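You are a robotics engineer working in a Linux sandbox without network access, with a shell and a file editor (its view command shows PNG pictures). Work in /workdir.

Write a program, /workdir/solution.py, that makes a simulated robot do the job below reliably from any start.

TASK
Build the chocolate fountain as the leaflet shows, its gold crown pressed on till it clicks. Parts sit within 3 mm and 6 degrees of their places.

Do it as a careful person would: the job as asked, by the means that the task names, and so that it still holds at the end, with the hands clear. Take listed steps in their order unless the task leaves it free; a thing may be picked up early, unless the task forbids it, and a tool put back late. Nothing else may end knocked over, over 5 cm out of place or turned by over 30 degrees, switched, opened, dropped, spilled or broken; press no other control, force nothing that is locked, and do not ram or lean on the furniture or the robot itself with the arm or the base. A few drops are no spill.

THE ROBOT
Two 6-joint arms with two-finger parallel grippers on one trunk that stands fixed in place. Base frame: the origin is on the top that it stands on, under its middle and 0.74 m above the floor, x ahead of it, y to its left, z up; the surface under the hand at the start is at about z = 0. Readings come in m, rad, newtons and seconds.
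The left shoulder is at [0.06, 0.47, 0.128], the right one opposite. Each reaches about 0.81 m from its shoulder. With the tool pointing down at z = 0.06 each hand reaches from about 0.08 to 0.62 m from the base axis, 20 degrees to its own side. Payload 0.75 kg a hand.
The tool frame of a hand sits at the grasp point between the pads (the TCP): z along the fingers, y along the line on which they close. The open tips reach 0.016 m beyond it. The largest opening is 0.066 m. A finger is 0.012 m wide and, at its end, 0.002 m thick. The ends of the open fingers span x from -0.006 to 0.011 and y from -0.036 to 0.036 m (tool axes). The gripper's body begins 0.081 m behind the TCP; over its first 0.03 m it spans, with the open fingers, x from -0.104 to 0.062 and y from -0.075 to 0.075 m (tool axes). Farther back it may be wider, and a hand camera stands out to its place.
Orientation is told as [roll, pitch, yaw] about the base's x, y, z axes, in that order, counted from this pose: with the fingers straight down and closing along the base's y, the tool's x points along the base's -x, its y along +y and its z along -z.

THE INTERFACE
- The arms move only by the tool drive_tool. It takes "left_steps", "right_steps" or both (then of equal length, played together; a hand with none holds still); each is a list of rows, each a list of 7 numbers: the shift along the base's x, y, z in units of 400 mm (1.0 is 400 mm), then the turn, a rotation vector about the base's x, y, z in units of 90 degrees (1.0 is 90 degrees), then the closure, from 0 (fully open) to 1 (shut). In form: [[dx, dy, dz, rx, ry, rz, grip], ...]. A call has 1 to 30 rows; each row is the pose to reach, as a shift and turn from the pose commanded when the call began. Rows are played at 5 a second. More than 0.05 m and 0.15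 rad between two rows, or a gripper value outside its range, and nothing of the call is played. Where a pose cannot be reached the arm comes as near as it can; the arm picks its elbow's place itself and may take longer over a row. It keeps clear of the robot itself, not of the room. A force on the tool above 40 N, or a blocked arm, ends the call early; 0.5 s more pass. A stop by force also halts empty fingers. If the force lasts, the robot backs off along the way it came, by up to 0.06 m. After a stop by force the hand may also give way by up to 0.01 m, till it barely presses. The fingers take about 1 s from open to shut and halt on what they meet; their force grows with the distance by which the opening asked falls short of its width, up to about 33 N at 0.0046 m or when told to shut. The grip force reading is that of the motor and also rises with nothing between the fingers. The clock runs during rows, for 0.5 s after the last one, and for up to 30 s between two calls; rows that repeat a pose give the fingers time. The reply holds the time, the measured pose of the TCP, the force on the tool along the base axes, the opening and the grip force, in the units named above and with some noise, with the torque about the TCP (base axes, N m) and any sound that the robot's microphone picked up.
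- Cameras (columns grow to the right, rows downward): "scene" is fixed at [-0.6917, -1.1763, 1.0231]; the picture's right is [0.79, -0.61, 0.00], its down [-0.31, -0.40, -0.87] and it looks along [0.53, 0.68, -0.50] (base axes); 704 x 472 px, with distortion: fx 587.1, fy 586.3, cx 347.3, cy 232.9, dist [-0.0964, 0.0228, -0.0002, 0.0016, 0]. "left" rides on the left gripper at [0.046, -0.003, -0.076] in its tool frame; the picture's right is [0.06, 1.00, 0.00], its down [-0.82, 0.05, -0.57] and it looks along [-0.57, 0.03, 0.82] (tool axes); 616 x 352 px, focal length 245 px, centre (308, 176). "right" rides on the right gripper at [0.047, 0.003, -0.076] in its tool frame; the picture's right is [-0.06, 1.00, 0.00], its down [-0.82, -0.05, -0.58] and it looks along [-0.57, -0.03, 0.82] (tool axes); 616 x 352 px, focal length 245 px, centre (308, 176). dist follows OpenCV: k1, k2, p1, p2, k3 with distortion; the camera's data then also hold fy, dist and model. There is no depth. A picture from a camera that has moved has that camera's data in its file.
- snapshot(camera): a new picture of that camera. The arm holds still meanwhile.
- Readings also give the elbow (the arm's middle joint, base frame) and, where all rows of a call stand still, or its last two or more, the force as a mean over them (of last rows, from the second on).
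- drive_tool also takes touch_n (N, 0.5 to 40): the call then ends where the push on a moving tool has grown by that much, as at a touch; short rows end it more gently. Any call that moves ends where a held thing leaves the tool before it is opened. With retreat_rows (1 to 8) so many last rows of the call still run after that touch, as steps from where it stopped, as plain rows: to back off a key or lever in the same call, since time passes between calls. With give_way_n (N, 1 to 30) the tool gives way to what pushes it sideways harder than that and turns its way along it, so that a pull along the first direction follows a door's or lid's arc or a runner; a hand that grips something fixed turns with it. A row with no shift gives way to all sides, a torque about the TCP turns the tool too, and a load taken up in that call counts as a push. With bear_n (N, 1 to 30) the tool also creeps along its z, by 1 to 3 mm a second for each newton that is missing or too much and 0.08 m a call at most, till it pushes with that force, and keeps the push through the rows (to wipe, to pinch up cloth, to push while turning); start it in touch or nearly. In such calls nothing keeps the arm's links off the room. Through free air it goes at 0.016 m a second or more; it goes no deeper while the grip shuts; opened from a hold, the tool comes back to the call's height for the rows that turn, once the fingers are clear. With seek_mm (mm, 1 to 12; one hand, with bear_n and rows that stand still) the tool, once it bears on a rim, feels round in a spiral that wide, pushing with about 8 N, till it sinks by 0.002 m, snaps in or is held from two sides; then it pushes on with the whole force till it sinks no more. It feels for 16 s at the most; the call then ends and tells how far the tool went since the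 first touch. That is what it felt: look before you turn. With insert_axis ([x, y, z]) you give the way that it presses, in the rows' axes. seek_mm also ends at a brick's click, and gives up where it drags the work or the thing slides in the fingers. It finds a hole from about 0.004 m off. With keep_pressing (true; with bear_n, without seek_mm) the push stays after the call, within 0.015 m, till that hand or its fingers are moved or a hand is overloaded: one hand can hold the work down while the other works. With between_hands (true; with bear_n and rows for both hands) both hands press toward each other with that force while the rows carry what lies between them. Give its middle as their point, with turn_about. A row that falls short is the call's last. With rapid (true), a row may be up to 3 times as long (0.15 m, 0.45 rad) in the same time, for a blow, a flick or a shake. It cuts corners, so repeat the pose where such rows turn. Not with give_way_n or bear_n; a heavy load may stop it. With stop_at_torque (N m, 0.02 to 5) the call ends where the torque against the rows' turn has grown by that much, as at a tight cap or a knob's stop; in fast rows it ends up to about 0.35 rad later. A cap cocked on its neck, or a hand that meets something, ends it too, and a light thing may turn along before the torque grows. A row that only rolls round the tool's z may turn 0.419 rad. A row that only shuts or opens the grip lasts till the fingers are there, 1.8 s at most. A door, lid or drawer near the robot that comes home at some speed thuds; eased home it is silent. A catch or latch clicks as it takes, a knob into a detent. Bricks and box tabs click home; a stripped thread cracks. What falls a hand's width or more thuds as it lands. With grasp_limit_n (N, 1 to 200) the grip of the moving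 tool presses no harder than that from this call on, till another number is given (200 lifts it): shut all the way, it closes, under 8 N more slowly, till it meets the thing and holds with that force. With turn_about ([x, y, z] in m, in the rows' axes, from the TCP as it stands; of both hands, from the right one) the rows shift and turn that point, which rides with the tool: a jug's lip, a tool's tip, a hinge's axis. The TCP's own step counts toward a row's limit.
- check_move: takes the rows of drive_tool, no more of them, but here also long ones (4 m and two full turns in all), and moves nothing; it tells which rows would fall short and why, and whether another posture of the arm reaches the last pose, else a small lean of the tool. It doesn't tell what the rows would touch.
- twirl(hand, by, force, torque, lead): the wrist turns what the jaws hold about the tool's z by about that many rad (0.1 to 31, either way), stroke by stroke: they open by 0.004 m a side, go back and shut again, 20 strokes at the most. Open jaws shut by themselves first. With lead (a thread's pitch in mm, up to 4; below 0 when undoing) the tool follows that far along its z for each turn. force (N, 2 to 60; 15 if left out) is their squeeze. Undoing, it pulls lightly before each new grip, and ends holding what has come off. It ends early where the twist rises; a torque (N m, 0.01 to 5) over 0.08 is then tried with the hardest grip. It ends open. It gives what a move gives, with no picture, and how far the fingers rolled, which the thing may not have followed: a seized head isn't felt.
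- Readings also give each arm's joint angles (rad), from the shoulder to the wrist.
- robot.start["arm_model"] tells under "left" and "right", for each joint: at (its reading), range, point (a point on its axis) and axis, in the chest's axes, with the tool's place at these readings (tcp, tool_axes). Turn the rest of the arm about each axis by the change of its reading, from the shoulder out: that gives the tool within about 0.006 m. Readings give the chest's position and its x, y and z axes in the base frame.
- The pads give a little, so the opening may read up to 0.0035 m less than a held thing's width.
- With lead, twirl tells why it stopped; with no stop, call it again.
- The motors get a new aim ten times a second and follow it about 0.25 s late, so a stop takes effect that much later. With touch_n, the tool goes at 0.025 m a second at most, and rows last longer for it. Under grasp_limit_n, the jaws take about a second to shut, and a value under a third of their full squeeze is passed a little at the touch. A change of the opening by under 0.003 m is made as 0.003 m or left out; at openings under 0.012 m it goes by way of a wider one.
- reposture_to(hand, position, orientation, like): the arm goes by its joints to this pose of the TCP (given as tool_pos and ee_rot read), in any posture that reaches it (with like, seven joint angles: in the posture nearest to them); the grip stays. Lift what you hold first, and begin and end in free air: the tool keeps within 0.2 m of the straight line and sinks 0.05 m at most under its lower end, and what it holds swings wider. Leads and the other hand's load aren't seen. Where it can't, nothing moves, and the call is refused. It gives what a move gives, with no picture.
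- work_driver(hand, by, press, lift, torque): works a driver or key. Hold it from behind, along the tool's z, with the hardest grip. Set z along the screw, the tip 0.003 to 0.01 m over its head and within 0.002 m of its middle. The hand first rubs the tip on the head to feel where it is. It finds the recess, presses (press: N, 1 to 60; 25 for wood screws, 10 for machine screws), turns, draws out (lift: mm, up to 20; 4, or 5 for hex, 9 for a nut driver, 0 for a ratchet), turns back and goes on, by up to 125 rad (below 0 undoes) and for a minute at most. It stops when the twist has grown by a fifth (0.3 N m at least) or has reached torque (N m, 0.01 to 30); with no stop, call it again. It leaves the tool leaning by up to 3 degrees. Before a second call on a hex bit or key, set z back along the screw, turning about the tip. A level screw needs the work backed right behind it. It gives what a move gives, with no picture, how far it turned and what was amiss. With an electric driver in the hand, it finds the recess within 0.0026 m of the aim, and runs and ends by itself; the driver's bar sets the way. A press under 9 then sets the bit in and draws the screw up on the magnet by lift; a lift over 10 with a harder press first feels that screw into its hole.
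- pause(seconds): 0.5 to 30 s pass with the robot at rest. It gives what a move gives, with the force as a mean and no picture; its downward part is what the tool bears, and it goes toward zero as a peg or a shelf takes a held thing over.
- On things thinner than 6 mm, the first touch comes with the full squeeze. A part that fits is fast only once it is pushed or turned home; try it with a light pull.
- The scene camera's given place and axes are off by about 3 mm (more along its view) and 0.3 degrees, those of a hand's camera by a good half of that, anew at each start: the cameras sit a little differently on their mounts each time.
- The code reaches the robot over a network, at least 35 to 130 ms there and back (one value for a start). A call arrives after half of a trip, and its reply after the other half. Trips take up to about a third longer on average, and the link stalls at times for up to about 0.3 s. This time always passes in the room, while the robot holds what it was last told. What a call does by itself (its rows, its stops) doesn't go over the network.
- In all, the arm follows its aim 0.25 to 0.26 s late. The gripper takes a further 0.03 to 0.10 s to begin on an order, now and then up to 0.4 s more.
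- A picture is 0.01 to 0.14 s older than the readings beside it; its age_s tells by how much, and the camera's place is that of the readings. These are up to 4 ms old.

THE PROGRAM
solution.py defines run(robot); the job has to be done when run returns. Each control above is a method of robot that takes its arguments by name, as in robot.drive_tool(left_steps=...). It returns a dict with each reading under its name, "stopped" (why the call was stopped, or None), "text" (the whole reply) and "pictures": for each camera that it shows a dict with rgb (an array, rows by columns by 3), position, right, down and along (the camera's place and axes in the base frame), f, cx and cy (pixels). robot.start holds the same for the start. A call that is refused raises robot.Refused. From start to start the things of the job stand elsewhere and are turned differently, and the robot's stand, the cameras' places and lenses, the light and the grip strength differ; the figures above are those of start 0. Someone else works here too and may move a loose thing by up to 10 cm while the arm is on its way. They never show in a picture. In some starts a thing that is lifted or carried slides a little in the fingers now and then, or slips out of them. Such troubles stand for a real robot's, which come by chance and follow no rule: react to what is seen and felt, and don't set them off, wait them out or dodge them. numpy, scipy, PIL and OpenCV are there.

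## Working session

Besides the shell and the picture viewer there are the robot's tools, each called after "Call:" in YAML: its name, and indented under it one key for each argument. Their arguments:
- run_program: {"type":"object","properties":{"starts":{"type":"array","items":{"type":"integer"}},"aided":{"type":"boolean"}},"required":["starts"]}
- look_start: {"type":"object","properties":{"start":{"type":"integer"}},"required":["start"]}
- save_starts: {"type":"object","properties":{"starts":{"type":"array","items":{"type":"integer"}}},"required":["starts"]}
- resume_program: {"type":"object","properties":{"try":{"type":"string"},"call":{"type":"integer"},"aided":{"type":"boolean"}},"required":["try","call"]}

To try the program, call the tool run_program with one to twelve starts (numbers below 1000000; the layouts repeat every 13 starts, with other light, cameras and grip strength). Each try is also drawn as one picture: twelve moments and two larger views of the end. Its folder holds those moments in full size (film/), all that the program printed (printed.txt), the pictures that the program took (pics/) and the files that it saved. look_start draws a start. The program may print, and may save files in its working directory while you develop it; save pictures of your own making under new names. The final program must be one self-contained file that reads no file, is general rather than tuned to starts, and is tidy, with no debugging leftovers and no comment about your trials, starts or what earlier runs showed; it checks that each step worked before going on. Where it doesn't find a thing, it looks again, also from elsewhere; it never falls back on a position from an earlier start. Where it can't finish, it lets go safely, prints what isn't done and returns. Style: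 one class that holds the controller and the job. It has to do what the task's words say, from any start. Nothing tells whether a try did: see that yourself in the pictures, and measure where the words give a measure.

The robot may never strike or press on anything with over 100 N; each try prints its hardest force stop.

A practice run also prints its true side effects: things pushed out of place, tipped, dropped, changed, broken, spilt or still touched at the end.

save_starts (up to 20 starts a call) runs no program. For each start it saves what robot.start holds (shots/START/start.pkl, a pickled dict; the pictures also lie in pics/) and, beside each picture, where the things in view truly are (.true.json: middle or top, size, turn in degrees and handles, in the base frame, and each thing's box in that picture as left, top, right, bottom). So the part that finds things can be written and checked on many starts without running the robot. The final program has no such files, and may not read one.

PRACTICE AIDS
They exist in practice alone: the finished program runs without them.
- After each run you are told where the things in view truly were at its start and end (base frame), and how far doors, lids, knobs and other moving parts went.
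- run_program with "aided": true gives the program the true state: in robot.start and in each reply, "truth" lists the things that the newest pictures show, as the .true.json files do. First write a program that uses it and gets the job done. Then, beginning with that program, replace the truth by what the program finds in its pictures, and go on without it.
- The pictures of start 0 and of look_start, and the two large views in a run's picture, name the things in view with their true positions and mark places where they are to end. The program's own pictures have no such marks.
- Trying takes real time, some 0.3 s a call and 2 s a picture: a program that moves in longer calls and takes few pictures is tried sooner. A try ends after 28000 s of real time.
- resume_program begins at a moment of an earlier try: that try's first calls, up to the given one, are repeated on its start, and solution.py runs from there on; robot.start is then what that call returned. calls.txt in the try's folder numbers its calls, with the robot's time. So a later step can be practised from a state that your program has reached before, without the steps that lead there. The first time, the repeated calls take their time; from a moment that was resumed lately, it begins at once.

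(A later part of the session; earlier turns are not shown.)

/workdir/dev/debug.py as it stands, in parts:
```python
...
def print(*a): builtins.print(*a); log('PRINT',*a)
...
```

```bash
cd /workdir && sed -n 1460,1781p solution.py
```

```text
            self.origin = T if plan.rescue else pose(T[:3, 3] * [1, 1, 0])
        self.tries_left, self.failed_approaches = TRIES_PER_HOLD, []
        self.put(name, hand, self.where(name), IN_HAND * (4 if overturned(T) else 1))
        self.check_hold(hand, name)
        self.reset((hand, "load"), np.diag(1.5 * ARM_ERRORS["sag"]))
        if parent in HANDS:
            self.release(parent)
            self.rest(parent)
        else:
            self.lift_clear(hand, name)
        self.loosen(name, IN_HAND * 4 * overturned(T))
        self.check_hold(hand, name)

    def hold_out(self, name):
        """Brings a rescued part to where the other hand can take it the right way round."""
        giver, random, count = self.things[name].parent, np.random.default_rng(self.tries_left), 400
        self.rest(OTHER[giver])
        R = attitude(random.uniform(-np.pi, 0, count) * SIDE[giver], random.uniform(0, 100 * DEG, count))
        offers = pose(random.uniform(*MEETING_PLACES, (count, 3)), R @ about(2, random.uniform(-np.pi, np.pi, count)))
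        q, space, merit = self.rate(giver, np.stack([offers, backed(offers, 0.07)], 1), avoid=())
        merit[space < 0.03] = -np.inf
        for i in np.flatnonzero(space >= 0.03):
            T = offers[i] @ inverse(self.where(giver)) @ self.where(name)
            grasps = np.concatenate([self.grasps(name, T, tilt, ALL_YAWS[::3]) for tilt in PARTS[name].tilts])
            merit[i] += self.rate(OTHER[giver], np.stack([backed(grasps, APPROACH[0]), grasps], 1), gap=OPENING,
                                  avoid=np.vstack(self.balls(giver, q[i, 0])[:4]))[2].max()
        if not np.isfinite(merit.max()):
            raise RuntimeError(f"the {name} cannot be handed over")
        self.travel(giver, q[merit.argmax(), 0])
        self.check_hold(giver, name)

    def lift_clear(self, hand, name):
        """Draws the held part straight up; in short steps as long as it is on the tower or on the holder."""
        start, T = self.where(hand), self.where(name)
        over = [other for other in ("base", "holder") if np.linalg.norm((T - self.where(other))[:2, 3]) < 0.03]
        low = underside(SHAPES[name], T)
        top = PARTS[name].seat + self.hover(name) if "base" in over else LIFT + 0.02 * len(over)
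        for height in np.arange(low + 8 * MM, top - 0.03, 8 * MM) if over else ():
            self.steer(hand, shifted(start, (height - low) * UP), pace=4 * MM)
        self.go(hand, shifted(start, max(0, top - low) * UP), 12 * MM, pace=5 * MM)

    def slips(self, hand):
        """The ways in which a part may have slid down or swung round between the fingers."""
        down = -self.where(hand)[2, :3]
        return [pose(way * down) for way in SLIDES] + [pose(4 * MM * down, about(1, turn)) for turn in SWINGS]

    def sees_hold(self, hand, name):
        """Finds out how a part now sits in the fingers; tells whether that could be seen."""
        view = self.look(hand)
        self.loosen(name, CREEP)
        return self.follow(view, name, SLIP, SURE_FIT) or self.follow(view, name, SLIP, FAINT_FIT, self.slips(hand))

    def check_hold(self, hand, name):
        if not self.sees_hold(hand, name):
            raise RuntimeError(f"the {name} is not to be made out in the fingers")

    def set_down(self, hand, name):
        """Puts the held part on a free spot of the table, near where it came from, and lets go."""
        self.rest(OTHER[hand])
        hold, turns = inverse(self.where(name)) @ self.where(hand), about(2, np.arange(0, 360, 20) * DEG)
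        spots = np.repeat(self.origin[:3, 3] + grid((-0.12, 0.13), (-0.12, 0.13), 0.04), len(turns), 0)
        rests = pose(spots, np.tile(turns, (len(spots) // len(turns), 1, 1)) @ self.origin[:3, :3])
        way = np.stack([shifted(rests @ hold, LIFT * UP), rests @ hold, backed(rests @ hold, 0.07)], 1)
        q, space, merit = self.rate(hand, way, near=[name], avoid=())
        awkward = np.abs(np.linalg.norm((spots - SHOULDER[hand])[:, :2], axis=1) - HANDY_REACH)
        order = np.argsort(0.1 * awkward + 0.03 * np.linalg.norm(spots - self.origin[:3, 3], axis=1) - merit)[:30]
        best = next((i for i in order if space[i] > 5 * MM and self.allowed(hand, q[i, 1], 3 * MM)), None)
        if best is None:
            raise RuntimeError(f"there is no room to put the {name} down")
        self.travel(hand, q[best, 0])
        self.sees_hold(hand, name)
        goal = rests[best] @ inverse(self.where(name)) @ self.where(hand)
        for height in (0.03, 0.014, 0.006, 0.001, -0.002):
            self.steer(hand, shifted(goal, height * UP), pace=5 * MM)
        self.put(name, None, shifted(rests[best], (self.where(name) - rests[best])[:3, 3] * [1, 1, 0]), ON_TABLE)
        self.release(hand)

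    def release(self, hand):
        self.reset((hand, "load"), np.diag(ARM_ERRORS["load"]))
        self.open_to(hand, self.gap[hand] + 15 * MM)
        self.go(hand, backed(self.where(hand), 0.07), 12 * MM, pace=6 * MM)

    # ------------------------------------------------------------ putting on

    def bring(self, hand, name):
        """Carries the held part upright over the tower; returns the balls that the arm sweeps from there on."""
        turns = np.arange(30, 360, 60 if name == "auger" else 7.5) * DEG + yaw_of(self.where("base")[:3, 0])
        for _ in range(3):
            hold = inverse(self.where(name)) @ self.where(hand)
            way = self.way_down(name, pose(self.seat(name), about(2, turns)) @ hold)
            q, space, merit = self.rate(hand, way, near=self.tower, avoid=())
            best = (merit - 0.002 * np.nan_to_num(np.abs(q[:, 0] - self.joints(hand))[:, 3:].sum(1))).argmax()
            if space[best] < 0:
                break
            self.travel(hand, q[best, 0])
            self.check_hold(hand, name)
            if tilt_of(self.where(name)) < 6 * DEG:
                return np.concatenate(self.balls(hand, q[best]), 1).reshape(-1, 4)
        self.tries_left = 0
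        raise RuntimeError(f"the {name} cannot be put on as it is held")

    def watch(self, eye, target, swept):
        """Puts a camera where it sees target crosswise to the other hand, and keeps out of that one's way."""
        own = yaw_of(target - SHOULDER[eye])
        crosswise = own + wrap(yaw_of(self.where(OTHER[eye])[:3, 1]) - own, np.pi)
        if not self.face(eye, target, crosswise, 22 * DEG, 0.16, 0.025, avoid=swept):
            raise RuntimeError(f"the {eye} hand finds no place to watch from")

    def observe(self, hand, name, onto):
        """Looks with both cameras at the tower and the part that is being put on.

        A tall part looks much alike along its length, so a slide may show only from the side.
        """
        self.check_hold(hand, name)
        view = self.look(OTHER[hand])
        self.base_seen = self.measure(view, "base", FAINT_FIT)
        if not self.base_seen:
            raise RuntimeError("the base is not where it was")
        if onto != "base":
            self.measure(view, onto)
        if not self.measure(view, name) and SHAPES[name].height > TALLEST_THING / 2:
            self.follow(view, name, SLIP, SURE_FIT, self.slips(hand))

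    def misfit(self, name, onto, gate):
        """A part's height over its seat, the level way from its mouth to the gate, and the turn that rights it."""
        spec, T, below = PARTS[name], self.where(name), self.where(onto)
        mouth = T[:3, 3] + spec.mouth * T[:3, 2]
        centre = below[:3, 3] + below[:3, 2] * (spec.seat + gate + spec.mouth - below[2, 3])
        turn = np.cross(T[:3, 2], UP)
        if name == "auger":
            wanted = yaw_of(self.where("base")[:3, 0]) + AUGER_TURNS[self.tries_left - 1]
            turn[2] = wrap(wanted - yaw_of(T[:3, 0]), 60 * DEG)
        height = mouth[2] - spec.mouth - spec.seat
        return Record(height=height, mouth=mouth, aside=(centre - mouth) * [1, 1, 0], turn=turn)

    def line_up(self, hand, name, onto, gate):
        """Lowers the held part in ever smaller steps to just above a gate, upright and on its axis."""
        seen_at = np.inf
        for _ in range(50):
            left = self.misfit(name, onto, gate).height - gate
            if not 0.65 * seen_at - 1 * MM < left < seen_at + 4 * MM:
                self.observe(hand, name, onto)
                seen_at = left
            misfit = self.misfit(name, onto, gate)
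            left = misfit.height - gate
            astray = np.linalg.norm(misfit.aside) > 1.5 * MM + 0.3 * abs(left) or tilt_of(self.where(name)) > 4 * DEG
            if left < (-2.5 * MM if astray else 1.3 * MM):
                return
            turn = misfit.turn * (left > 10 * MM and np.linalg.norm(misfit.turn) > 0.7 * DEG)
            drop = min(0, left - 15 * MM) if astray else np.clip(0.3 * left, 1 * MM, 25 * MM)
            step = (misfit.aside * (0.9 if left > 10 * MM else 0.6) - drop * UP
                    + np.cross(turn, self.where(hand)[:3, 3] - misfit.mouth))
            self.shift(hand, step, turn, pace=6 * MM)
        raise RuntimeError(f"the {name} does not come into line with the {onto}")

    def enter(self, hand, name, onto, gate):
        """Pushes the mouth through a gate; feels for the hole if the part stands on the rim."""
        for push, gain in ((6 * MM, 0.3), (3 * MM, 1.5), (0, 0)):
            if push:
                self.shift(hand, gain * self.misfit(name, onto, gate).aside - push * UP, pace=3 * MM)
            else:
                self.take(self.drive(hand, np.zeros((3, 6)), bear_n=5, seek_mm=3, insert_axis=[0, 0, -1]))
            self.observe(hand, name, onto)
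            if self.misfit(name, onto, gate).height < gate - 2.5 * MM:
                return
        raise RuntimeError(f"the {name} does not go onto the {onto}")

    def settle(self, hand, name, onto, gate):
        """Lowers the part till it is on its seat or goes no farther."""
        for _ in range(8):
            height = self.misfit(name, onto, gate).height
            if height < 0.5 * MM:
                return
            self.shift(hand, -min(height + 1 * MM, 12 * MM) * UP, pace=4 * MM)
            self.observe(hand, name, onto)
            if self.misfit(name, onto, gate).height > height - 0.2 * min(height, 12 * MM):
                return

    def put_on(self, name):
        hand, spec = self.things[name].parent, PARTS[name]
        swept = self.bring(hand, name)
        self.clicked &= name != "crown"
        for onto, gate in spec.gates:
            self.watch(OTHER[hand], self.seat(name) + (gate + spec.mouth) * UP, swept)
            self.line_up(hand, name, onto, gate)
            self.enter(hand, name, onto, gate)
        self.settle(hand, name, *spec.gates[-1])
        self.put(name, "base", self.where(name), spread(0.6, 1, 0.8, 5 * (name == "auger")))
        self.release(hand)
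        seen = False
        for view in map(self.look, HANDS):
            self.measure(view, "base")
            seen |= self.follow(view, name, spread(1, 6, 2))
        if seen:
            self.accept(name)
        if name not in self.tower:
            raise RuntimeError(f"the {name} is not on its seat")

    def accept(self, name):
        """Counts a part to the tower if it is on its seat."""
        T = self.where(name)
        if (np.abs(T[:3, 3] - self.seat(name)) < SEATED).all() and tilt_of(T) < 5 * DEG:
            self.tower.append(name)

    def press(self, name):
        """Sets both fingertips into the crown's bowl and bears down till it clicks."""
        hand = self.hand_for(self.seat(name))
        self.open_to(hand, PRESS_GAP)
        yaw, tilts = yaw_of(self.seat(name) - SHOULDER[hand])[None], PARTS[name].tilts
        inside = np.concatenate([self.grasps(name, pose(self.seat(name)), tilt, yaw) for tilt in tilts])
        q, space, merit = self.rate(hand, np.stack([shifted(inside, 0.05 * UP), inside], 1), near=self.tower)
        if space.max() < 0:
            raise RuntimeError(f"no hand can press the {name}")
        self.travel(hand, q[merit.argmax(), 0])
        above = self.where(hand)
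        try:
            for height in (0.03, 0.018, 0.008, 0.002):
                if not self.follow(self.look(hand), name, spread(2, 0, 0)):
                    self.tower.remove(name)
                    raise RuntimeError(f"the {name} is not to be seen on the column")
                goal = self.grasps(name, pose(self.where(name)[:3, 3]), tilts[merit.argmax()], yaw)[0]
                self.steer(hand, shifted(goal, height * UP), pace=5 * MM)
            self.bear_down(hand)
        finally:
            self.open_to(hand, PRESS_GAP - 8 * MM)
            self.go(hand, above, 12 * MM, pace=6 * MM)
        self.follow(self.look(hand), name, spread(1, 2, 0))
        if not self.clicked:
            raise RuntimeError(f"the {name} has not clicked")

    def bear_down(self, hand):
        """Pushes ever harder and keeps the tool from straying, till a click is heard; then eases off."""
        start, led = self.where(hand), np.zeros(6)
        while not self.clicked and self.reply[hand + "_ft_force"][2] < PRESS_LIMIT and led[2] > -0.12:
            now = self.where(hand)
            twist = twist_between(now, start, now[:3, 3])
            twist[2] = -PRESS_STEP
            self.shift(hand, twist[:3], twist[3:], pace=4 * MM)
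            led += twist
        self.shift(hand, -led[:3], -led[3:], pace=6 * MM)

    # ------------------------------------------------------------ the job

    def withdraw(self, hand):
        """Opens an empty hand and draws it back from whatever it is close to."""
        self.reset((hand, "load"), np.diag(ARM_ERRORS["load"]))
        self.open_to(hand, OPENING)
        if self.clearance(hand, self.joints(hand)[None])[0] < 0.025:
            self.go(hand, backed(self.where(hand), 0.07), 12 * MM, pace=6 * MM)

    def get_clear(self):
        """Lifts a part that is still held off what it is on, and frees the empty hands."""
        self.take(self.robot.pause(seconds=0.5))
        for hand in HANDS:
            name = self.held(hand)
            if name and self.gap[hand] > EMPTY_GAP:
                self.lift_clear(hand, name)
                continue
            if name:
                self.put(name, None, pose(self.where(name)[:3, 3] * [1, 1, 0]), ON_TABLE)
            self.withdraw(hand)

    def recover(self, name):
        """After a mishap, finds out where the part is now. A hold that has failed too often is given up."""
        self.get_clear()
        hand = self.things[name].parent
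        if not self.base_seen:
            self.search_base(OTHER[hand] if hand in HANDS else self.hand_for(self.seat(name)))
        if hand in HANDS:
            self.tries_left = max(0, self.tries_left - 1)
            if not self.tries_left or not self.sees_hold(hand, name):
                self.set_down(hand, name)
        elif name not in self.tower:
            self.search(name)

    def add(self, name):
        """Does one step of the leaflet, and tries again where something goes wrong."""
        for attempt in range(ATTEMPTS):
            try:
                if attempt:
                    self.recover(name)
                if name not in self.tower:
                    if self.things[name].parent not in HANDS:
                        self.pick(name)
                    if overturned(self.origin):
                        self.hold_out(name)
                        self.pick(name)
                    self.put_on(name)
                if name == "crown" and not self.clicked:
                    self.press(name)
                return
            except self.troubles as trouble:
                print(f"Trouble with the {name}: {trouble}")
        raise RuntimeError(f"the {name} could not be put on")

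    def finish(self):
        """Puts down what is still held and takes the hands away."""
        try:
            self.get_clear()
            for hand in filter(self.held, HANDS):
                self.set_down(hand, self.held(hand))
            for hand in HANDS:
                self.rest(hand)
        except self.troubles as trouble:
            print(f"The hands stay where they are: {trouble}")

    def build(self):
        """Does the whole job and tells what is left undone."""
        steps = list(PARTS)
        try:
            self.explore()
            while steps:
                self.add(steps[0])
                del steps[0]
        except self.troubles as trouble:
            print(f"Giving up: {trouble}")
        self.finish()
        print(f"Not done: {', '.join(steps)}" if steps else "The fountain is built and its crown has clicked.")


def run(robot):
    FountainBuilder(robot).build()
```

```bash
cd /workdir && cat dev/build.py; tail -c 200 dev/src/f_move.py | cat -A | tail -4; head -3 dev/src/g_find.py | cat -A; timeout 560 python3 dev/dry.py "range(13)" | grep -E "FAIL|False|NOFACE" | head
```

```text
import glob,sys
src=''.join(open(f).read() for f in sorted(glob.glob('/workdir/dev/src/[a-y]_*.py')))
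open('/workdir/dev/main.py','w').write(src)
if len(sys.argv)>1:
    extra='' if sys.argv[1]=='final' else '\n\n'+open('/workdir/dev/debug.py').read()+'\n\n'+open(sys.argv[1]).read()
    open('/workdir/solution.py','w').write(src+extra)
        if space[best] > margin:$
            self.travel(hand, q[best, 0])$
        return space[best] > margin$
$
$
    # ------------------------------------------------------------ finding the things$
$
```

```bash
cd /workdir && python3 - <<'E'
p='dev/src/f_move.py'
s=open(p).read().rstrip('\n')+'\n'
open(p,'w').write(s)
E
python3 dev/build.py final && python3 dev/lint.py && python3 - <<'E'
import re
s=open('/workdir/solution.py').read()
for m in re.finditer(r'\n(\n*)( *)# -----.*',s): print(len(m.group(1)), m.group(0).strip()[-40:])
E
cp solution.py dev/final_v5.py; rm -rf dev/src_v5; cp -r dev/src dev/src_v5
```

```text
undefined set()
unused top {'run'}
unknown attr set() unused {'build', '__init__'}
long [] lines 1780
2 --------- poses (4 x 4, also in batches)
2 ------------------------------- the arms
2 ----------------------------- the things
2 --- pictures (all in the camera's frame)
2 ------------ the workplace and the steps
1 ------------- the controller and the job
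1 -------------------------- what is known
1 --------------------------------- seeing
1 ------------------------------- planning
1 --------------------------------- moving
1 --------------------- finding the things
1 ----------------------------- picking up
1 ----------------------------- putting on
1 -------------------------------- the job
```

```bash
cd /workdir && printf '\n' >> dev/src/d_plan.py && python3 dev/build.py final && python3 dev/lint.py && grep -n -B4 "the controller and the job" solution.py && cp solution.py dev/final_v5.py && rm -rf dev/src_v5 && cp -r dev/src dev/src_v5 && python3 -c "import solution"
```

```text
undefined set()
unused top {'run'}
unknown attr set() unused {'__init__', 'build'}
long [] lines 1781
660-    "guide": [rescue(37, 9, 7)],
661-}
662-
663-
664:# ---------------------------------------------------------------- the controller and the job
```

Call:
run_program:
  starts: [219,220,221,222,223,224,225,226,227,228,229,230]
  aided: false

```text
start 219: the program ran to its end; ended at 886 s after 721 calls; force stops 0; side effects: none; picture: runs/048_start219/film.png
truly, at the start (base frame, m): fountain basin middle [0.355, 0.214, 0.018], turned -169.0 degrees; auger middle [0.211, 0.394, 0.093], turned -109.0 degrees; fountain column middle [0.421, 0.372, 0.078], turned -99.0 degrees; large fountain tier middle [0.371, -0.245, 0.017], turned -85.0 degrees; medium fountain tier middle [0.399, -0.457, 0.016], turned 7.0 degrees; small fountain tier middle [0.573, -0.225, 0.014], turned -158.0 degrees; auger guide middle [0.134, -0.223, 0.017], turned -58.0 degrees; fountain crown middle [0.529, -0.105, 0.013], turned -172.0 degrees; fountain base middle [0.375, 0.0, 0.058], turned -90.0 degrees; fountain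 leaflet middle [0.617, 0.227, 0.133], turned -94.0 degrees; auger holder middle [0.211, 0.394, 0.017], turned -109.0 degrees
truly, at the end (base frame, m): fountain basin middle [0.375, 0.0, 0.088], turned 138.0 degrees; fountain column middle [0.375, 0.0, 0.152], turned 173.0 degrees; large fountain tier middle [0.375, 0.0, 0.129], turned -146.0 degrees; medium fountain tier middle [0.375, -0.001, 0.166], turned 150.0 degrees; small fountain tier middle [0.375, 0.0, 0.199], turned -88.0 degrees; auger guide middle [0.375, 0.0, 0.243], turned -3.0 degrees; fountain crown middle [0.375, 0.0, 0.232], turned 171.0 degrees; auger holder middle [0.209, 0.393, 0.017], turned -109.0 degrees; rose bush middle [0.265, 0.61, 0.033], turned -90.0 degrees; rose bush middle [0.33, 0.61, 0.033], turned -90.0 degrees; podium middle [0.405, 0.61, 0.023], turned -90.0 degrees; parts holder middle [0.338, 0.67, 0.009], turned -90.0 degrees; blue racehorse middle [0.26, 0.715, 0.038], turned -90.0 degrees; purple racehorse middle [0.31, 0.715, 0.038], turned -90.0 degrees; red racehorse middle [0.36, 0.715, 0.038], turned -90.0 degrees
Trouble with the medium tier: the medium tier has slipped
The fountain is built and its crown has clicked.

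start 220: the program ran to its end; ended at 804 s after 875 calls; force stops 0; side effects: none; picture: runs/048_start220/film.png
truly, at the start (base frame, m): fountain basin middle [0.206, 0.284, 0.018], turned 14.0 degrees; auger middle [0.301, 0.483, 0.093], turned -95.0 degrees; fountain column middle [0.398, 0.372, 0.078], turned -65.0 degrees; large fountain tier middle [0.255, -0.143, 0.017], turned -77.0 degrees; medium fountain tier middle [0.549, -0.395, 0.016], turned 27.0 degrees; small fountain tier middle [0.43, -0.149, 0.014], turned 75.0 degrees; auger guide middle [0.168, -0.381, 0.017], turned -130.0 degrees; fountain crown middle [0.318, -0.291, 0.013], turned 130.0 degrees; fountain base middle [0.325, 0.05, 0.058], turned -90.0 degrees; fountain leaflet middle [0.555, 0.272, 0.133], turned -90.0 degrees; auger holder middle [0.301, 0.483, 0.017], turned -95.0 degrees
truly, at the end (base frame, m): fountain basin middle [0.326, 0.05, 0.088], turned -15.0 degrees; fountain column middle [0.326, 0.05, 0.152], turned -153.0 degrees; large fountain tier middle [0.326, 0.051, 0.129], turned -141.0 degrees; medium fountain tier middle [0.326, 0.05, 0.166], turned 156.0 degrees; small fountain tier middle [0.326, 0.05, 0.199], turned 20.0 degrees; auger guide middle [0.327, 0.051, 0.243], turned -12.0 degrees; fountain crown middle [0.326, 0.05, 0.232], turned -102.0 degrees; auger holder middle [0.298, 0.482, 0.017], turned -95.0 degrees; fountain leaflet middle [0.555, 0.272, 0.133], turned -90.0 degrees; rose bush middle [0.28, 0.66, 0.033], turned -90.0 degrees; podium middle [0.355, 0.66, 0.023], turned -90.0 degrees
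Trouble with the column: the base is not where it was
Trouble with the guide: the guide cannot be put on as it is held
The fountain is built and its crown has clicked.

start 221: the program ran to its end; ended at 728 s after 696 calls; force stops 0; side effects: none; picture: runs/048_start221/film.png
truly, at the start (base frame, m): fountain basin middle [0.345, 0.249, 0.018], turned -85.0 degrees; auger middle [0.189, 0.402, 0.093], turned -88.0 degrees; fountain column middle [0.132, 0.208, 0.078], turned 180.0 degrees; large fountain tier middle [0.279, -0.175, 0.017], turned -81.0 degrees; medium fountain tier middle [0.271, -0.334, 0.016], turned 89.0 degrees; small fountain tier middle [0.485, -0.171, 0.014], turned -71.0 degrees; auger guide middle [0.483, -0.285, 0.017], turned -136.0 degrees; fountain crown middle [0.2, 0.016, 0.013], turned 160.0 degrees; fountain base middle [0.375, 0.0, 0.058], turned -90.0 degrees; fountain leaflet middle [0.561, 0.327, 0.133], turned -91.0 degrees; auger holder middle [0.189, 0.402, 0.017], turned -88.0 degrees
truly, at the end (base frame, m): fountain basin middle [0.376, 0.0, 0.088], turned -137.0 degrees; fountain column middle [0.376, 0.001, 0.152], turned 148.0 degrees; large fountain tier middle [0.376, 0.001, 0.129], turned -169.0 degrees; medium fountain tier middle [0.376, 0.001, 0.166], turned -166.0 degrees; small fountain tier middle [0.376, 0.0, 0.199], turned -78.0 degrees; auger guide middle [0.376, 0.0, 0.243], turned 168.0 degrees; fountain crown middle [0.376, 0.001, 0.232], turned 156.0 degrees; auger holder middle [0.189, 0.404, 0.017], turned -88.0 degrees; rose bush middle [0.265, 0.61, 0.033], turned -90.0 degrees; rose bush middle [0.33, 0.61, 0.033], turned -90.0 degrees; fountain leaflet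 middle [0.561, 0.327, 0.133], turned -91.0 degrees; podium middle [0.405, 0.61, 0.023], turned -90.0 degrees; parts holder middle [0.338, 0.67, 0.009], turned -90.0 degrees; blue racehorse middle [0.26, 0.715, 0.038], turned -90.0 degrees; purple racehorse middle [0.31, 0.715, 0.038], turned -90.0 degrees; red racehorse middle [0.36, 0.715, 0.038], turned -90.0 degrees
The fountain is built and its crown has clicked.

start 222: the program ran to its end; ended at 1093 s after 769 calls; force stops 0; side effects: none; picture: runs/048_start222/film.png
truly, at the start (base frame, m): fountain basin middle [0.217, 0.223, 0.018], turned -105.0 degrees; auger middle [0.219, 0.389, 0.093], turned -93.0 degrees; fountain column middle [0.409, 0.449, 0.078], turned 158.0 degrees; large fountain tier middle [0.234, -0.208, 0.017], turned 36.0 degrees; medium fountain tier middle [0.312, -0.419, 0.016], turned 34.0 degrees; small fountain tier middle [0.451, -0.156, 0.014], turned -176.0 degrees; auger guide middle [0.475, -0.484, 0.017], turned -7.0 degrees; fountain crown middle [0.485, -0.307, 0.013], turned -177.0 degrees; fountain base middle [0.375, 0.0, 0.058], turned -90.0 degrees; fountain leaflet middle [0.624, 0.157, 0.133], turned -92.0 degrees; auger holder middle [0.219, 0.389, 0.017], turned -93.0 degrees
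truly, at the end (base frame, m): fountain basin middle [0.375, 0.001, 0.088], turned -144.0 degrees; fountain column middle [0.375, 0.0, 0.152], turned 58.0 degrees; large fountain tier middle [0.375, 0.0, 0.129], turned -33.0 degrees; medium fountain tier middle [0.375, 0.0, 0.166], turned -11.0 degrees; small fountain tier middle [0.375, 0.0, 0.199], turned 170.0 degrees; auger guide middle [0.375, -0.001, 0.243], turned 142.0 degrees; fountain crown middle [0.375, 0.0, 0.232], turned 135.0 degrees; auger holder middle [0.215, 0.388, 0.017], turned -93.0 degrees; rose bush middle [0.265, 0.61, 0.033], turned -90.0 degrees; rose bush middle [0.33, 0.61, 0.033], turned -90.0 degrees; podium middle [0.405, 0.61, 0.023], turned -90.0 degrees; parts holder middle [0.338, 0.67, 0.009], turned -90.0 degrees; purple racehorse middle [0.31, 0.715, 0.038], turned -90.0 degrees; red racehorse middle [0.36, 0.715, 0.038], turned -90.0 degrees
Trouble with the column: the base is not where it was
Trouble with the small tier: the small tier has slipped
The fountain is built and its crown has clicked.

start 223: the program ran to its end; ended at 691 s after 684 calls; force stops 0; side effects: none; picture: runs/048_start223/film.png
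truly, at the start (base frame, m): fountain basin middle [0.17, 0.083, 0.018], turned 175.0 degrees; auger middle [0.175, 0.282, 0.093], turned -86.0 degrees; fountain column middle [0.358, 0.35, 0.078], turned -17.0 degrees; large fountain tier middle [0.246, -0.38, 0.017], turned -91.0 degrees; medium fountain tier middle [0.489, -0.548, 0.016], turned -26.0 degrees; small fountain tier middle [0.448, -0.329, 0.014], turned 140.0 degrees; auger guide middle [0.622, -0.156, 0.017], turned -85.0 degrees; fountain crown middle [0.154, -0.142, 0.013], turned -48.0 degrees; fountain base middle [0.375, -0.1, 0.058], turned -90.0 degrees; fountain leaflet middle [0.56, 0.221, 0.133], turned -90.0 degrees; auger holder middle [0.175, 0.282, 0.017], turned -86.0 degrees
truly, at the end (base frame, m): fountain basin middle [0.376, -0.1, 0.088], turned 146.0 degrees; fountain column middle [0.376, -0.1, 0.152], turned -113.0 degrees; large fountain tier middle [0.376, -0.1, 0.129], turned -20.0 degrees; medium fountain tier middle [0.376, -0.1, 0.166], turned 87.0 degrees; small fountain tier middle [0.376, -0.1, 0.199], turned -161.0 degrees; auger guide middle [0.375, -0.1, 0.243], turned -64.0 degrees; fountain crown middle [0.376, -0.1, 0.232], turned -9.0 degrees; rose bush middle [0.265, 0.51, 0.033], turned -90.0 degrees; rose bush middle [0.33, 0.51, 0.033], turned -90.0 degrees; podium middle [0.405, 0.51, 0.023], turned -90.0 degrees; auger holder middle [0.175, 0.285, 0.017], turned -87.0 degrees; blue racehorse middle [0.26, 0.615, 0.038], turned -90.0 degrees; purple racehorse middle [0.31, 0.615, 0.038], turned -90.0 degrees; parts holder middle [0.338, 0.57, 0.009], turned -90.0 degrees; red racehorse middle [0.36, 0.615, 0.038], turned -90.0 degrees; yellow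 racehorse middle [0.41, 0.615, 0.038], turned -90.0 degrees
The fountain is built and its crown has clicked.

start 224: the program ran to its end; ended at 838 s after 735 calls; force stops 0; side effects: none; picture: runs/048_start224/film.png
truly, at the start (base frame, m): fountain basin middle [0.292, 0.222, 0.018], turned 93.0 degrees; auger middle [0.123, 0.263, 0.093], turned -81.0 degrees; fountain column middle [0.375, 0.506, 0.078], turned -112.0 degrees; large fountain tier middle [0.229, -0.192, 0.017], turned -88.0 degrees; medium fountain tier middle [0.22, -0.38, 0.016], turned 48.0 degrees; small fountain tier middle [0.387, -0.178, 0.014], turned 56.0 degrees; auger guide middle [0.517, -0.28, 0.017], turned -113.0 degrees; fountain crown middle [0.481, -0.403, 0.013], turned 120.0 degrees; fountain base middle [0.275, 0.0, 0.058], turned -90.0 degrees; fountain leaflet middle [0.533, 0.239, 0.133], turned -88.0 degrees; auger holder middle [0.123, 0.263, 0.017], turned -81.0 degrees
truly, at the end (base frame, m): fountain basin middle [0.276, 0.0, 0.088], turned 114.0 degrees; fountain column middle [0.276, 0.001, 0.152], turned 113.0 degrees; large fountain tier middle [0.276, 0.001, 0.129], turned -165.0 degrees; medium fountain tier middle [0.276, 0.001, 0.166], turned 23.0 degrees; small fountain tier middle [0.276, 0.0, 0.199], turned 36.0 degrees; auger guide middle [0.276, 0.001, 0.243], turned -103.0 degrees; fountain crown middle [0.276, 0.001, 0.232], turned 140.0 degrees; rose bush middle [0.23, 0.61, 0.033], turned -90.0 degrees; podium middle [0.305, 0.61, 0.023], turned -90.0 degrees; rose bush middle [0.165, 0.61, 0.033], turned -90.0 degrees; auger holder middle [0.123, 0.266, 0.017], turned -80.0 degrees; fountain leaflet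 middle [0.533, 0.239, 0.133], turned -88.0 degrees; parts holder middle [0.238, 0.67, 0.009], turned -90.0 degrees; red racehorse middle [0.26, 0.715, 0.038], turned -90.0 degrees; yellow racehorse middle [0.31, 0.715, 0.038], turned -90.0 degrees; purple racehorse middle [0.21, 0.715, 0.038], turned -90.0 degrees
Trouble with the column: the column has slipped
Trouble with the medium tier: the fingers do not get round the medium tier
The fountain is built and its crown has clicked.

start 225: the program ran to its end; ended at 762 s after 688 calls; force stops 0; side effects: none; picture: runs/048_start225/film.png
truly, at the start (base frame, m): fountain basin middle [0.224, 0.26, 0.018], turned 179.0 degrees; auger middle [0.294, 0.444, 0.093], turned -119.0 degrees; fountain column middle [0.377, 0.276, 0.078], turned -116.0 degrees; large fountain tier middle [0.151, -0.063, 0.017], turned -97.0 degrees; medium fountain tier middle [0.14, -0.235, 0.016], turned -153.0 degrees; small fountain tier middle [0.513, -0.079, 0.014], turned 97.0 degrees; auger guide middle [0.274, -0.481, 0.017], turned -113.0 degrees; fountain crown middle [0.306, -0.161, 0.013], turned 135.0 degrees; fountain base middle [0.325, 0.05, 0.058], turned -90.0 degrees; fountain leaflet middle [0.561, 0.252, 0.133], turned -92.0 degrees
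truly, at the end (base frame, m): fountain basin middle [0.326, 0.05, 0.088], turned 127.0 degrees; fountain column middle [0.326, 0.05, 0.152], turned -101.0 degrees; large fountain tier middle [0.326, 0.05, 0.129], turned -150.0 degrees; medium fountain tier middle [0.326, 0.05, 0.166], turned -84.0 degrees; small fountain tier middle [0.326, 0.05, 0.199], turned 80.0 degrees; auger guide middle [0.326, 0.05, 0.243], turned 21.0 degrees; fountain crown middle [0.326, 0.05, 0.232], turned 50.0 degrees; auger holder middle [0.291, 0.444, 0.017], turned -119.0 degrees; rose bush middle [0.28, 0.66, 0.033], turned -90.0 degrees; fountain leaflet middle [0.561, 0.252, 0.133], turned -92.0 degrees; rose bush middle [0.215, 0.66, 0.033], turned -90.0 degrees; fountain base middle [0.325, 0.05, 0.058], turned -90.0 degrees
The fountain is built and its crown has clicked.

start 226: the program ran to its end; ended at 681 s after 684 calls; force stops 0; side effects: none; picture: runs/048_start226/film.png
truly, at the start (base frame, m): fountain basin middle [0.387, 0.178, 0.018], turned 179.0 degrees; auger middle [0.325, 0.356, 0.093], turned -112.0 degrees; fountain column middle [0.194, 0.11, 0.078], turned -81.0 degrees; large fountain tier middle [0.272, -0.233, 0.017], turned 173.0 degrees; medium fountain tier middle [0.222, -0.468, 0.016], turned -167.0 degrees; small fountain tier middle [0.48, -0.401, 0.014], turned -2.0 degrees; auger guide middle [0.573, -0.125, 0.017], turned 109.0 degrees; fountain crown middle [0.443, -0.206, 0.013], turned 51.0 degrees; fountain base middle [0.375, -0.05, 0.058], turned -90.0 degrees; fountain leaflet middle [0.631, 0.173, 0.133], turned -91.0 degrees; auger holder middle [0.325, 0.356, 0.017], turned -112.0 degrees
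truly, at the end (base frame, m): fountain basin middle [0.375, -0.049, 0.088], turned 121.0 degrees; fountain column middle [0.375, -0.05, 0.152], turned -104.0 degrees; large fountain tier middle [0.375, -0.05, 0.129], turned 93.0 degrees; medium fountain tier middle [0.375, -0.05, 0.166], turned 118.0 degrees; small fountain tier middle [0.375, -0.05, 0.199], turned -7.0 degrees; auger guide middle [0.375, -0.05, 0.243], turned 102.0 degrees; fountain crown middle [0.375, -0.05, 0.232], turned 28.0 degrees; auger holder middle [0.32, 0.356, 0.017], turned -112.0 degrees; rose bush middle [0.265, 0.56, 0.033], turned -90.0 degrees; rose bush middle [0.33, 0.56, 0.033], turned -90.0 degrees; podium middle [0.405, 0.56, 0.023], turned -90.0 degrees; blue racehorse middle [0.26, 0.665, 0.038], turned -90.0 degrees; purple racehorse middle [0.31, 0.665, 0.038], turned -90.0 degrees; parts holder middle [0.338, 0.62, 0.009], turned -90.0 degrees; red racehorse middle [0.36, 0.665, 0.038], turned -90.0 degrees; yellow racehorse middle [0.41, 0.665, 0.038], turned -90.0 degrees
The fountain is built and its crown has clicked.

start 227: the program ran to its end; ended at 707 s after 709 calls; force stops 0; side effects: none; picture: runs/048_start227/film.png
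truly, at the start (base frame, m): fountain basin middle [0.169, 0.098, 0.018], turned -79.0 degrees; auger middle [0.205, 0.294, 0.093], turned -123.0 degrees; fountain column middle [0.383, 0.339, 0.078], turned -41.0 degrees; large fountain tier middle [0.095, -0.179, 0.017], turned 82.0 degrees; medium fountain tier middle [0.409, -0.536, 0.016], turned 57.0 degrees; small fountain tier middle [0.449, -0.268, 0.014], turned 173.0 degrees; auger guide middle [0.236, -0.332, 0.017], turned 177.0 degrees; fountain crown middle [0.499, -0.391, 0.013], turned 6.0 degrees; fountain base middle [0.375, -0.1, 0.058], turned -90.0 degrees; fountain leaflet middle [0.594, 0.054, 0.133], turned -93.0 degrees; auger holder middle [0.205, 0.294, 0.017], turned -123.0 degrees
truly, at the end (base frame, m): fountain basin middle [0.375, -0.1, 0.088], turned -107.0 degrees; fountain column middle [0.375, -0.099, 0.152], turned -145.0 degrees; large fountain tier middle [0.374, -0.099, 0.129], turned 111.0 degrees; medium fountain tier middle [0.374, -0.099, 0.166], turned 170.0 degrees; small fountain tier middle [0.375, -0.099, 0.199], turned 157.0 degrees; auger guide middle [0.374, -0.099, 0.243], turned -114.0 degrees; fountain crown middle [0.375, -0.099, 0.232], turned 86.0 degrees; rose bush middle [0.265, 0.51, 0.033], turned -90.0 degrees; rose bush middle [0.33, 0.51, 0.033], turned -90.0 degrees; auger holder middle [0.201, 0.296, 0.017], turned -123.0 degrees; podium middle [0.405, 0.51, 0.023], turned -90.0 degrees; blue racehorse middle [0.26, 0.615, 0.038], turned -90.0 degrees; purple racehorse middle [0.31, 0.615, 0.038], turned -90.0 degrees; parts holder middle [0.338, 0.57, 0.009], turned -90.0 degrees; red racehorse middle [0.36, 0.615, 0.038], turned -90.0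 degrees; yellow racehorse middle [0.41, 0.615, 0.038], turned -90.0 degrees
The fountain is built and its crown has clicked.

start 228: the program ran to its end; ended at 723 s after 699 calls; force stops 0; side effects: none; picture: runs/048_start228/film.png
truly, at the start (base frame, m): fountain basin middle [0.312, 0.203, 0.018], turned -6.0 degrees; auger middle [0.236, 0.399, 0.093], turned -60.0 degrees; fountain column middle [0.389, 0.398, 0.078], turned 93.0 degrees; large fountain tier middle [0.288, -0.178, 0.017], turned 93.0 degrees; medium fountain tier middle [0.105, -0.274, 0.016], turned -49.0 degrees; small fountain tier middle [0.553, -0.232, 0.014], turned -13.0 degrees; auger guide middle [0.572, -0.362, 0.017], turned 146.0 degrees; fountain crown middle [0.438, -0.204, 0.013], turned -161.0 degrees; fountain base middle [0.375, 0.0, 0.058], turned -90.0 degrees; fountain leaflet middle [0.606, 0.107, 0.133], turned -90.0 degrees; auger holder middle [0.236, 0.399, 0.017], turned -60.0 degrees
truly, at the end (base frame, m): fountain basin middle [0.375, 0.0, 0.088], turned -53.0 degrees; fountain column middle [0.376, 0.0, 0.152], turned -8.0 degrees; large fountain tier middle [0.376, 0.0, 0.129], turned 33.0 degrees; medium fountain tier middle [0.376, 0.001, 0.166], turned -150.0 degrees; small fountain tier middle [0.376, 0.0, 0.199], turned -17.0 degrees; auger guide middle [0.376, 0.0, 0.243], turned -105.0 degrees; fountain crown middle [0.376, 0.0, 0.232], turned 136.0 degrees; auger holder middle [0.233, 0.398, 0.017], turned -60.0 degrees; rose bush middle [0.265, 0.61, 0.033], turned -90.0 degrees; rose bush middle [0.33, 0.61, 0.033], turned -90.0 degrees; podium middle [0.405, 0.61, 0.023], turned -90.0 degrees; parts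 holder middle [0.338, 0.67, 0.009], turned -90.0 degrees; blue racehorse middle [0.26, 0.715, 0.038], turned -90.0 degrees; purple racehorse middle [0.31, 0.715, 0.038], turned -90.0 degrees; red racehorse middle [0.36, 0.715, 0.038], turned -90.0 degrees
The fountain is built and its crown has clicked.

start 229: the program ran to its end; ended at 811 s after 744 calls; force stops 0; side effects: none; picture: runs/048_start229/film.png
truly, at the start (base frame, m): fountain basin middle [0.242, 0.292, 0.018], turned -74.0 degrees; auger middle [0.341, 0.49, 0.093], turned -101.0 degrees; fountain column middle [0.412, 0.324, 0.078], turned 123.0 degrees; large fountain tier middle [0.192, -0.179, 0.017], turned 177.0 degrees; medium fountain tier middle [0.293, -0.391, 0.016], turned -43.0 degrees; small fountain tier middle [0.507, -0.102, 0.014], turned -141.0 degrees; auger guide middle [0.347, -0.12, 0.017], turned -127.0 degrees; fountain crown middle [0.533, -0.28, 0.013], turned 76.0 degrees; fountain base middle [0.325, 0.05, 0.058], turned -90.0 degrees; fountain leaflet middle [0.577, 0.23, 0.133], turned -92.0 degrees; auger holder middle [0.341, 0.49, 0.017], turned -101.0 degrees
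truly, at the end (base frame, m): fountain basin middle [0.326, 0.05, 0.088], turned -46.0 degrees; fountain column middle [0.326, 0.05, 0.152], turned 42.0 degrees; large fountain tier middle [0.327, 0.05, 0.129], turned -162.0 degrees; medium fountain tier middle [0.326, 0.049, 0.166], turned -95.0 degrees; small fountain tier middle [0.326, 0.049, 0.199], turned -158.0 degrees; auger guide middle [0.326, 0.049, 0.243], turned 163.0 degrees; fountain crown middle [0.326, 0.05, 0.232], turned 50.0 degrees; auger holder middle [0.339, 0.489, 0.017], turned -101.0 degrees; rose bush middle [0.28, 0.66, 0.033], turned -90.0 degrees; rose bush middle [0.215, 0.66, 0.033], turned -90.0 degrees; podium middle [0.355, 0.66, 0.023], turned -90.0 degrees; fountain leaflet middle [0.577, 0.23, 0.133], turned -92.0 degrees
Trouble with the small tier: the base is not where it was
The fountain is built and its crown has clicked.

start 230: the program ran to its end; ended at 762 s after 687 calls; force stops 0; side effects: none; picture: runs/048_start230/film.png
truly, at the start (base frame, m): fountain basin middle [0.364, 0.268, 0.018], turned -76.0 degrees; auger middle [0.307, 0.472, 0.093], turned -58.0 degrees; fountain column middle [0.458, 0.474, 0.078], turned -132.0 degrees; large fountain tier middle [0.336, -0.17, 0.017], turned -85.0 degrees; medium fountain tier middle [0.285, -0.377, 0.016], turned -146.0 degrees; small fountain tier middle [0.548, -0.162, 0.014], turned 91.0 degrees; auger guide middle [0.489, -0.289, 0.017], turned -47.0 degrees; fountain crown middle [0.528, -0.013, 0.013], turned -176.0 degrees; fountain base middle [0.375, 0.05, 0.058], turned -90.0 degrees; fountain leaflet middle [0.616, 0.269, 0.133], turned -89.0 degrees; auger holder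 middle [0.307, 0.472, 0.017], turned -58.0 degrees
truly, at the end (base frame, m): fountain basin middle [0.375, 0.049, 0.088], turned -137.0 degrees; fountain column middle [0.375, 0.049, 0.152], turned 121.0 degrees; large fountain tier middle [0.375, 0.049, 0.129], turned -11.0 degrees; medium fountain tier middle [0.375, 0.049, 0.166], turned -54.0 degrees; small fountain tier middle [0.375, 0.049, 0.199], turned 165.0 degrees; auger guide middle [0.374, 0.049, 0.243], turned 73.0 degrees; fountain crown middle [0.375, 0.049, 0.232], turned 168.0 degrees; auger holder middle [0.304, 0.472, 0.017], turned -58.0 degrees; rose bush middle [0.265, 0.66, 0.033], turned -90.0 degrees; rose bush middle [0.33, 0.66, 0.033], turned -90.0 degrees; podium middle [0.405, 0.66, 0.023], turned -90.0 degrees; fountain leaflet middle [0.616, 0.269, 0.133], turned -89.0 degrees
The fountain is built and its crown has clicked.
```

```bash
cd /workdir && ls runs/048_start220 runs/048_start220/film; ls runs/048_start220/pics | wc -l; head -5 runs/048_start220/calls.txt | cut -c1-300; for s in 219 220 222 224 229; do echo == $s; cat runs/048_start$s/printed.txt; grep -n -i -E "pause" runs/048_start$s/calls.txt | cut -c1-200; done; grep -c "base is not where" runs/0[34]*/printed.txt | grep -v ":0"
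```

```text
runs/048_start220:
calls.txt
film
film.png
pics
printed.txt
solution.py

runs/048_start220/film:
00_0s.png
01_22s.png
02_55s.png
03_110s.png
04_143s.png
05_205s.png
06_258s.png
07_356s.png
08_443s.png
09_548s.png
10_751s.png
11_804s.png
610
1 1.2 s reposture_to
2 2.4 s reposture_to
3 3.9 s reposture_to
4 4.0 s snapshot
5 5.2 s reposture_to
== 219
Trouble with the medium tier: the medium tier has slipped
The fountain is built and its crown has clicked.
394:394 552.2 s pause
716:716 878.8 s pause
== 220
Trouble with the column: the base is not where it was
Trouble with the guide: the guide cannot be put on as it is held
The fountain is built and its crown has clicked.
237:237 276.1 s pause
770:770 706.3 s pause
869:869 796.1 s pause
== 222
Trouble with the column: the base is not where it was
Trouble with the small tier: the small tier has slipped
The fountain is built and its crown has clicked.
250:250 465.2 s pause
511:511 838.9 s pause
763:763 1085.2 s pause
== 224
Trouble with the column: the column has slipped
Trouble with the medium tier: the fingers do not get round the medium tier
The fountain is built and its crown has clicked.
215:215 253.3 s pause
396:396 474.9 s pause
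729:729 830.4 s pause
== 229
Trouble with the small tier: the base is not where it was
The fountain is built and its crown has clicked.
508:508 585.4 s pause
738:738 802.5 s pause
runs/048_start220/printed.txt:1
runs/048_start222/printed.txt:1
runs/048_start229/printed.txt:1
```

View /workdir/runs/048_start222/film.png

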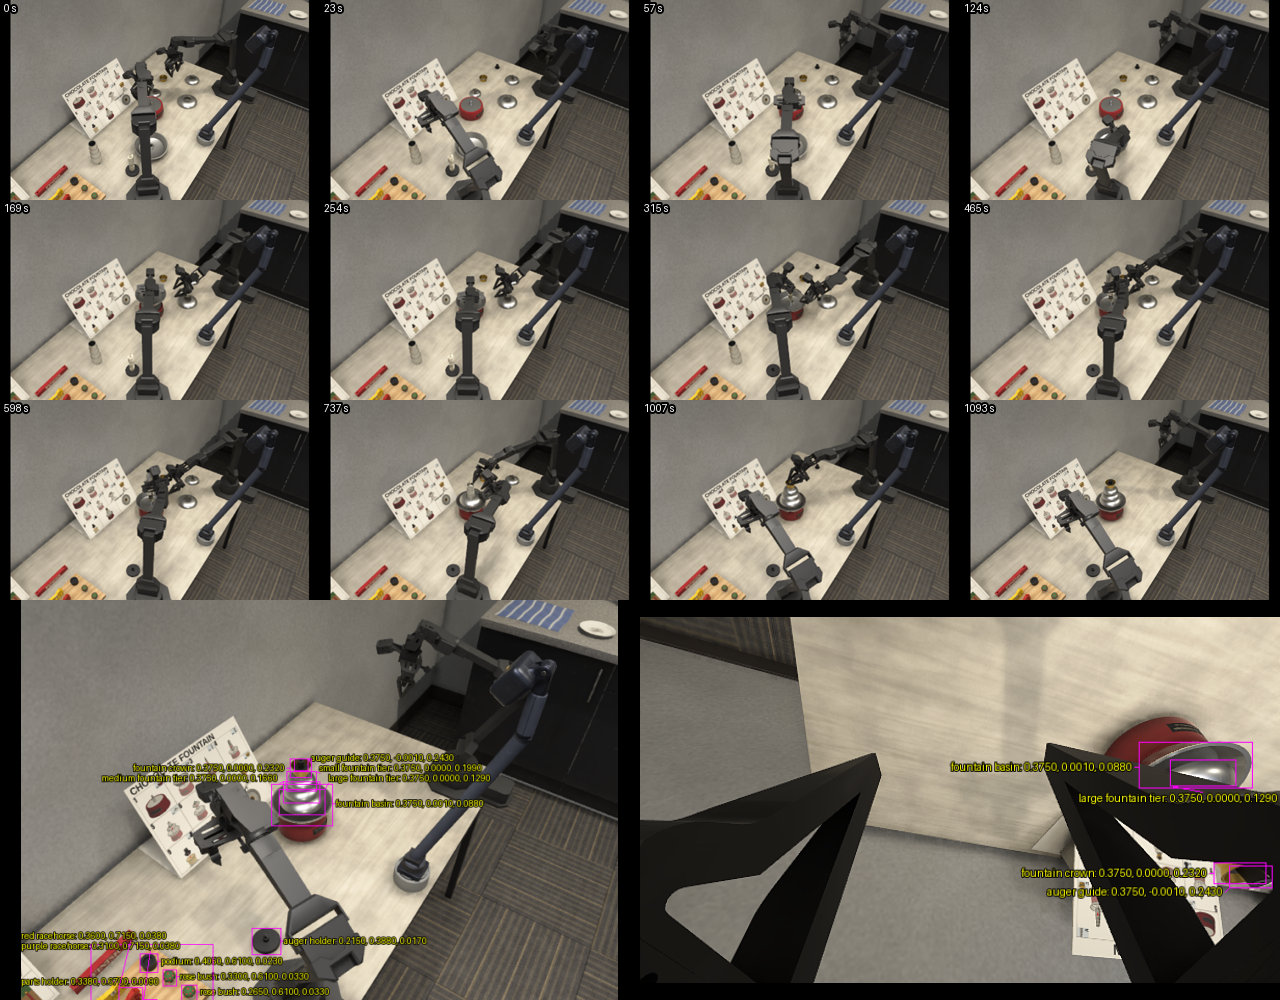

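```bash
cd /workdir && ls runs/048_start220/pics | sed -n 1,8p; for p in "220 237" "222 250" "229 508"; do set -- $p; echo == $1; sed -n "$(($2-14)),$(($2+12))p" runs/048_start$1/calls.txt | tr '\n' ';'; echo; done; ls runs | tail -40 | tr '\n' ' '
```

```text
000_left.json
000_left.png
000_right.json
000_right.png
000_scene.json
000_scene.png
004_left.json
004_left.png
== 220
223 259.9 s drive_tool;224 260.0 s snapshot;225 262.9 s reposture_to;226 264.2 s reposture_to;227 265.3 s reposture_to;228 265.4 s snapshot;229 268.2 s reposture_to;230 269.6 s reposture_to;231 269.8 s snapshot;232 271.0 s snapshot;233 272.5 s drive_tool;234 273.7 s drive_tool;235 273.8 s snapshot;236 275.0 s snapshot;237 276.1 s pause;238 278.5 s drive_tool;239 279.3 s drive_tool;240 281.0 s reposture_to;241 281.1 s snapshot;242 282.2 s snapshot;243 284.3 s reposture_to;244 284.3 s snapshot;245 287.3 s reposture_to;246 287.4 s snapshot;247 288.8 s snapshot;248 290.5 s drive_tool;249 291.9 s drive_tool;
== 222
236 442.1 s drive_tool;237 443.5 s drive_tool;238 443.6 s snapshot;239 444.7 s snapshot;240 446.0 s drive_tool;241 446.2 s snapshot;242 447.3 s snapshot;243 448.9 s reposture_to;244 449.0 s snapshot;245 459.0 s snapshot;246 461.0 s drive_tool;247 462.8 s drive_tool;248 462.9 s snapshot;249 464.0 s snapshot;250 465.2 s pause;251 466.6 s drive_tool;252 468.4 s drive_tool;253 470.0 s drive_tool;254 471.8 s drive_tool;255 473.2 s drive_tool;256 474.7 s drive_tool;257 475.9 s drive_tool;258 477.1 s drive_tool;259 478.3 s drive_tool;260 479.7 s drive_tool;261 482.1 s drive_tool;262 482.9 s drive_tool;
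== 229
494 571.2 s reposture_to;495 573.0 s reposture_to;496 574.2 s reposture_to;497 574.3 s snapshot;498 576.3 s reposture_to;499 577.5 s reposture_to;500 578.6 s reposture_to;501 579.6 s reposture_to;502 579.8 s snapshot;503 580.5 s snapshot;504 582.0 s drive_tool;505 583.3 s drive_tool;506 583.4 s snapshot;507 584.2 s snapshot;508 585.4 s pause;509 586.2 s drive_tool;510 587.7 s drive_tool;511 589.9 s drive_tool;512 591.4 s reposture_to;513 591.5 s snapshot;514 593.4 s snapshot;515 594.9 s reposture_to;516 595.1 s snapshot;517 597.3 s reposture_to;518 597.5 s snapshot;519 598.2 s snapshot;520 600.0 s drive_tool;
039_start105 039_start107 039_start110 040_start106 040_start108 040_start111 040_start112 041_start111 042_start111 043_start143 044_start150 044_start151 044_start152 044_start153 044_start154 044_start155 045_start140 045_start156 045_start157 045_start158 045_start159 045_start160 045_start161 045_start162 045_start163 045_start214 046_start159 047_start214 048_start219 048_start220 048_start221 048_start222 048_start223 048_start224 048_start225 048_start226 048_start227 048_start228 048_start229 048_start230 
```

```bash
cd /workdir && python3 - <<'E'
import cv2,glob,numpy as np
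rows=[]
for s,ns in ((220,(232,236,247)),(222,(245,249,248)),(229,(503,507,519))):
    r=[]
    for n in ns:
        f=glob.glob(f'runs/048_start{s}/pics/{n:03d}_*.png')[0]
        im=cv2.imread(f); cv2.putText(im,f'{s} {f.split("/")[-1]}',(5,18),0,0.6,(0,255,255),2); r.append(im)
    rows.append(np.hstack(r))
cv2.imwrite('tmp/s.png',np.vstack(rows))
E
```

```text
Traceback (most recent call last):
  File "<stdin>", line 6, in <module>
IndexError: list index out of range
```

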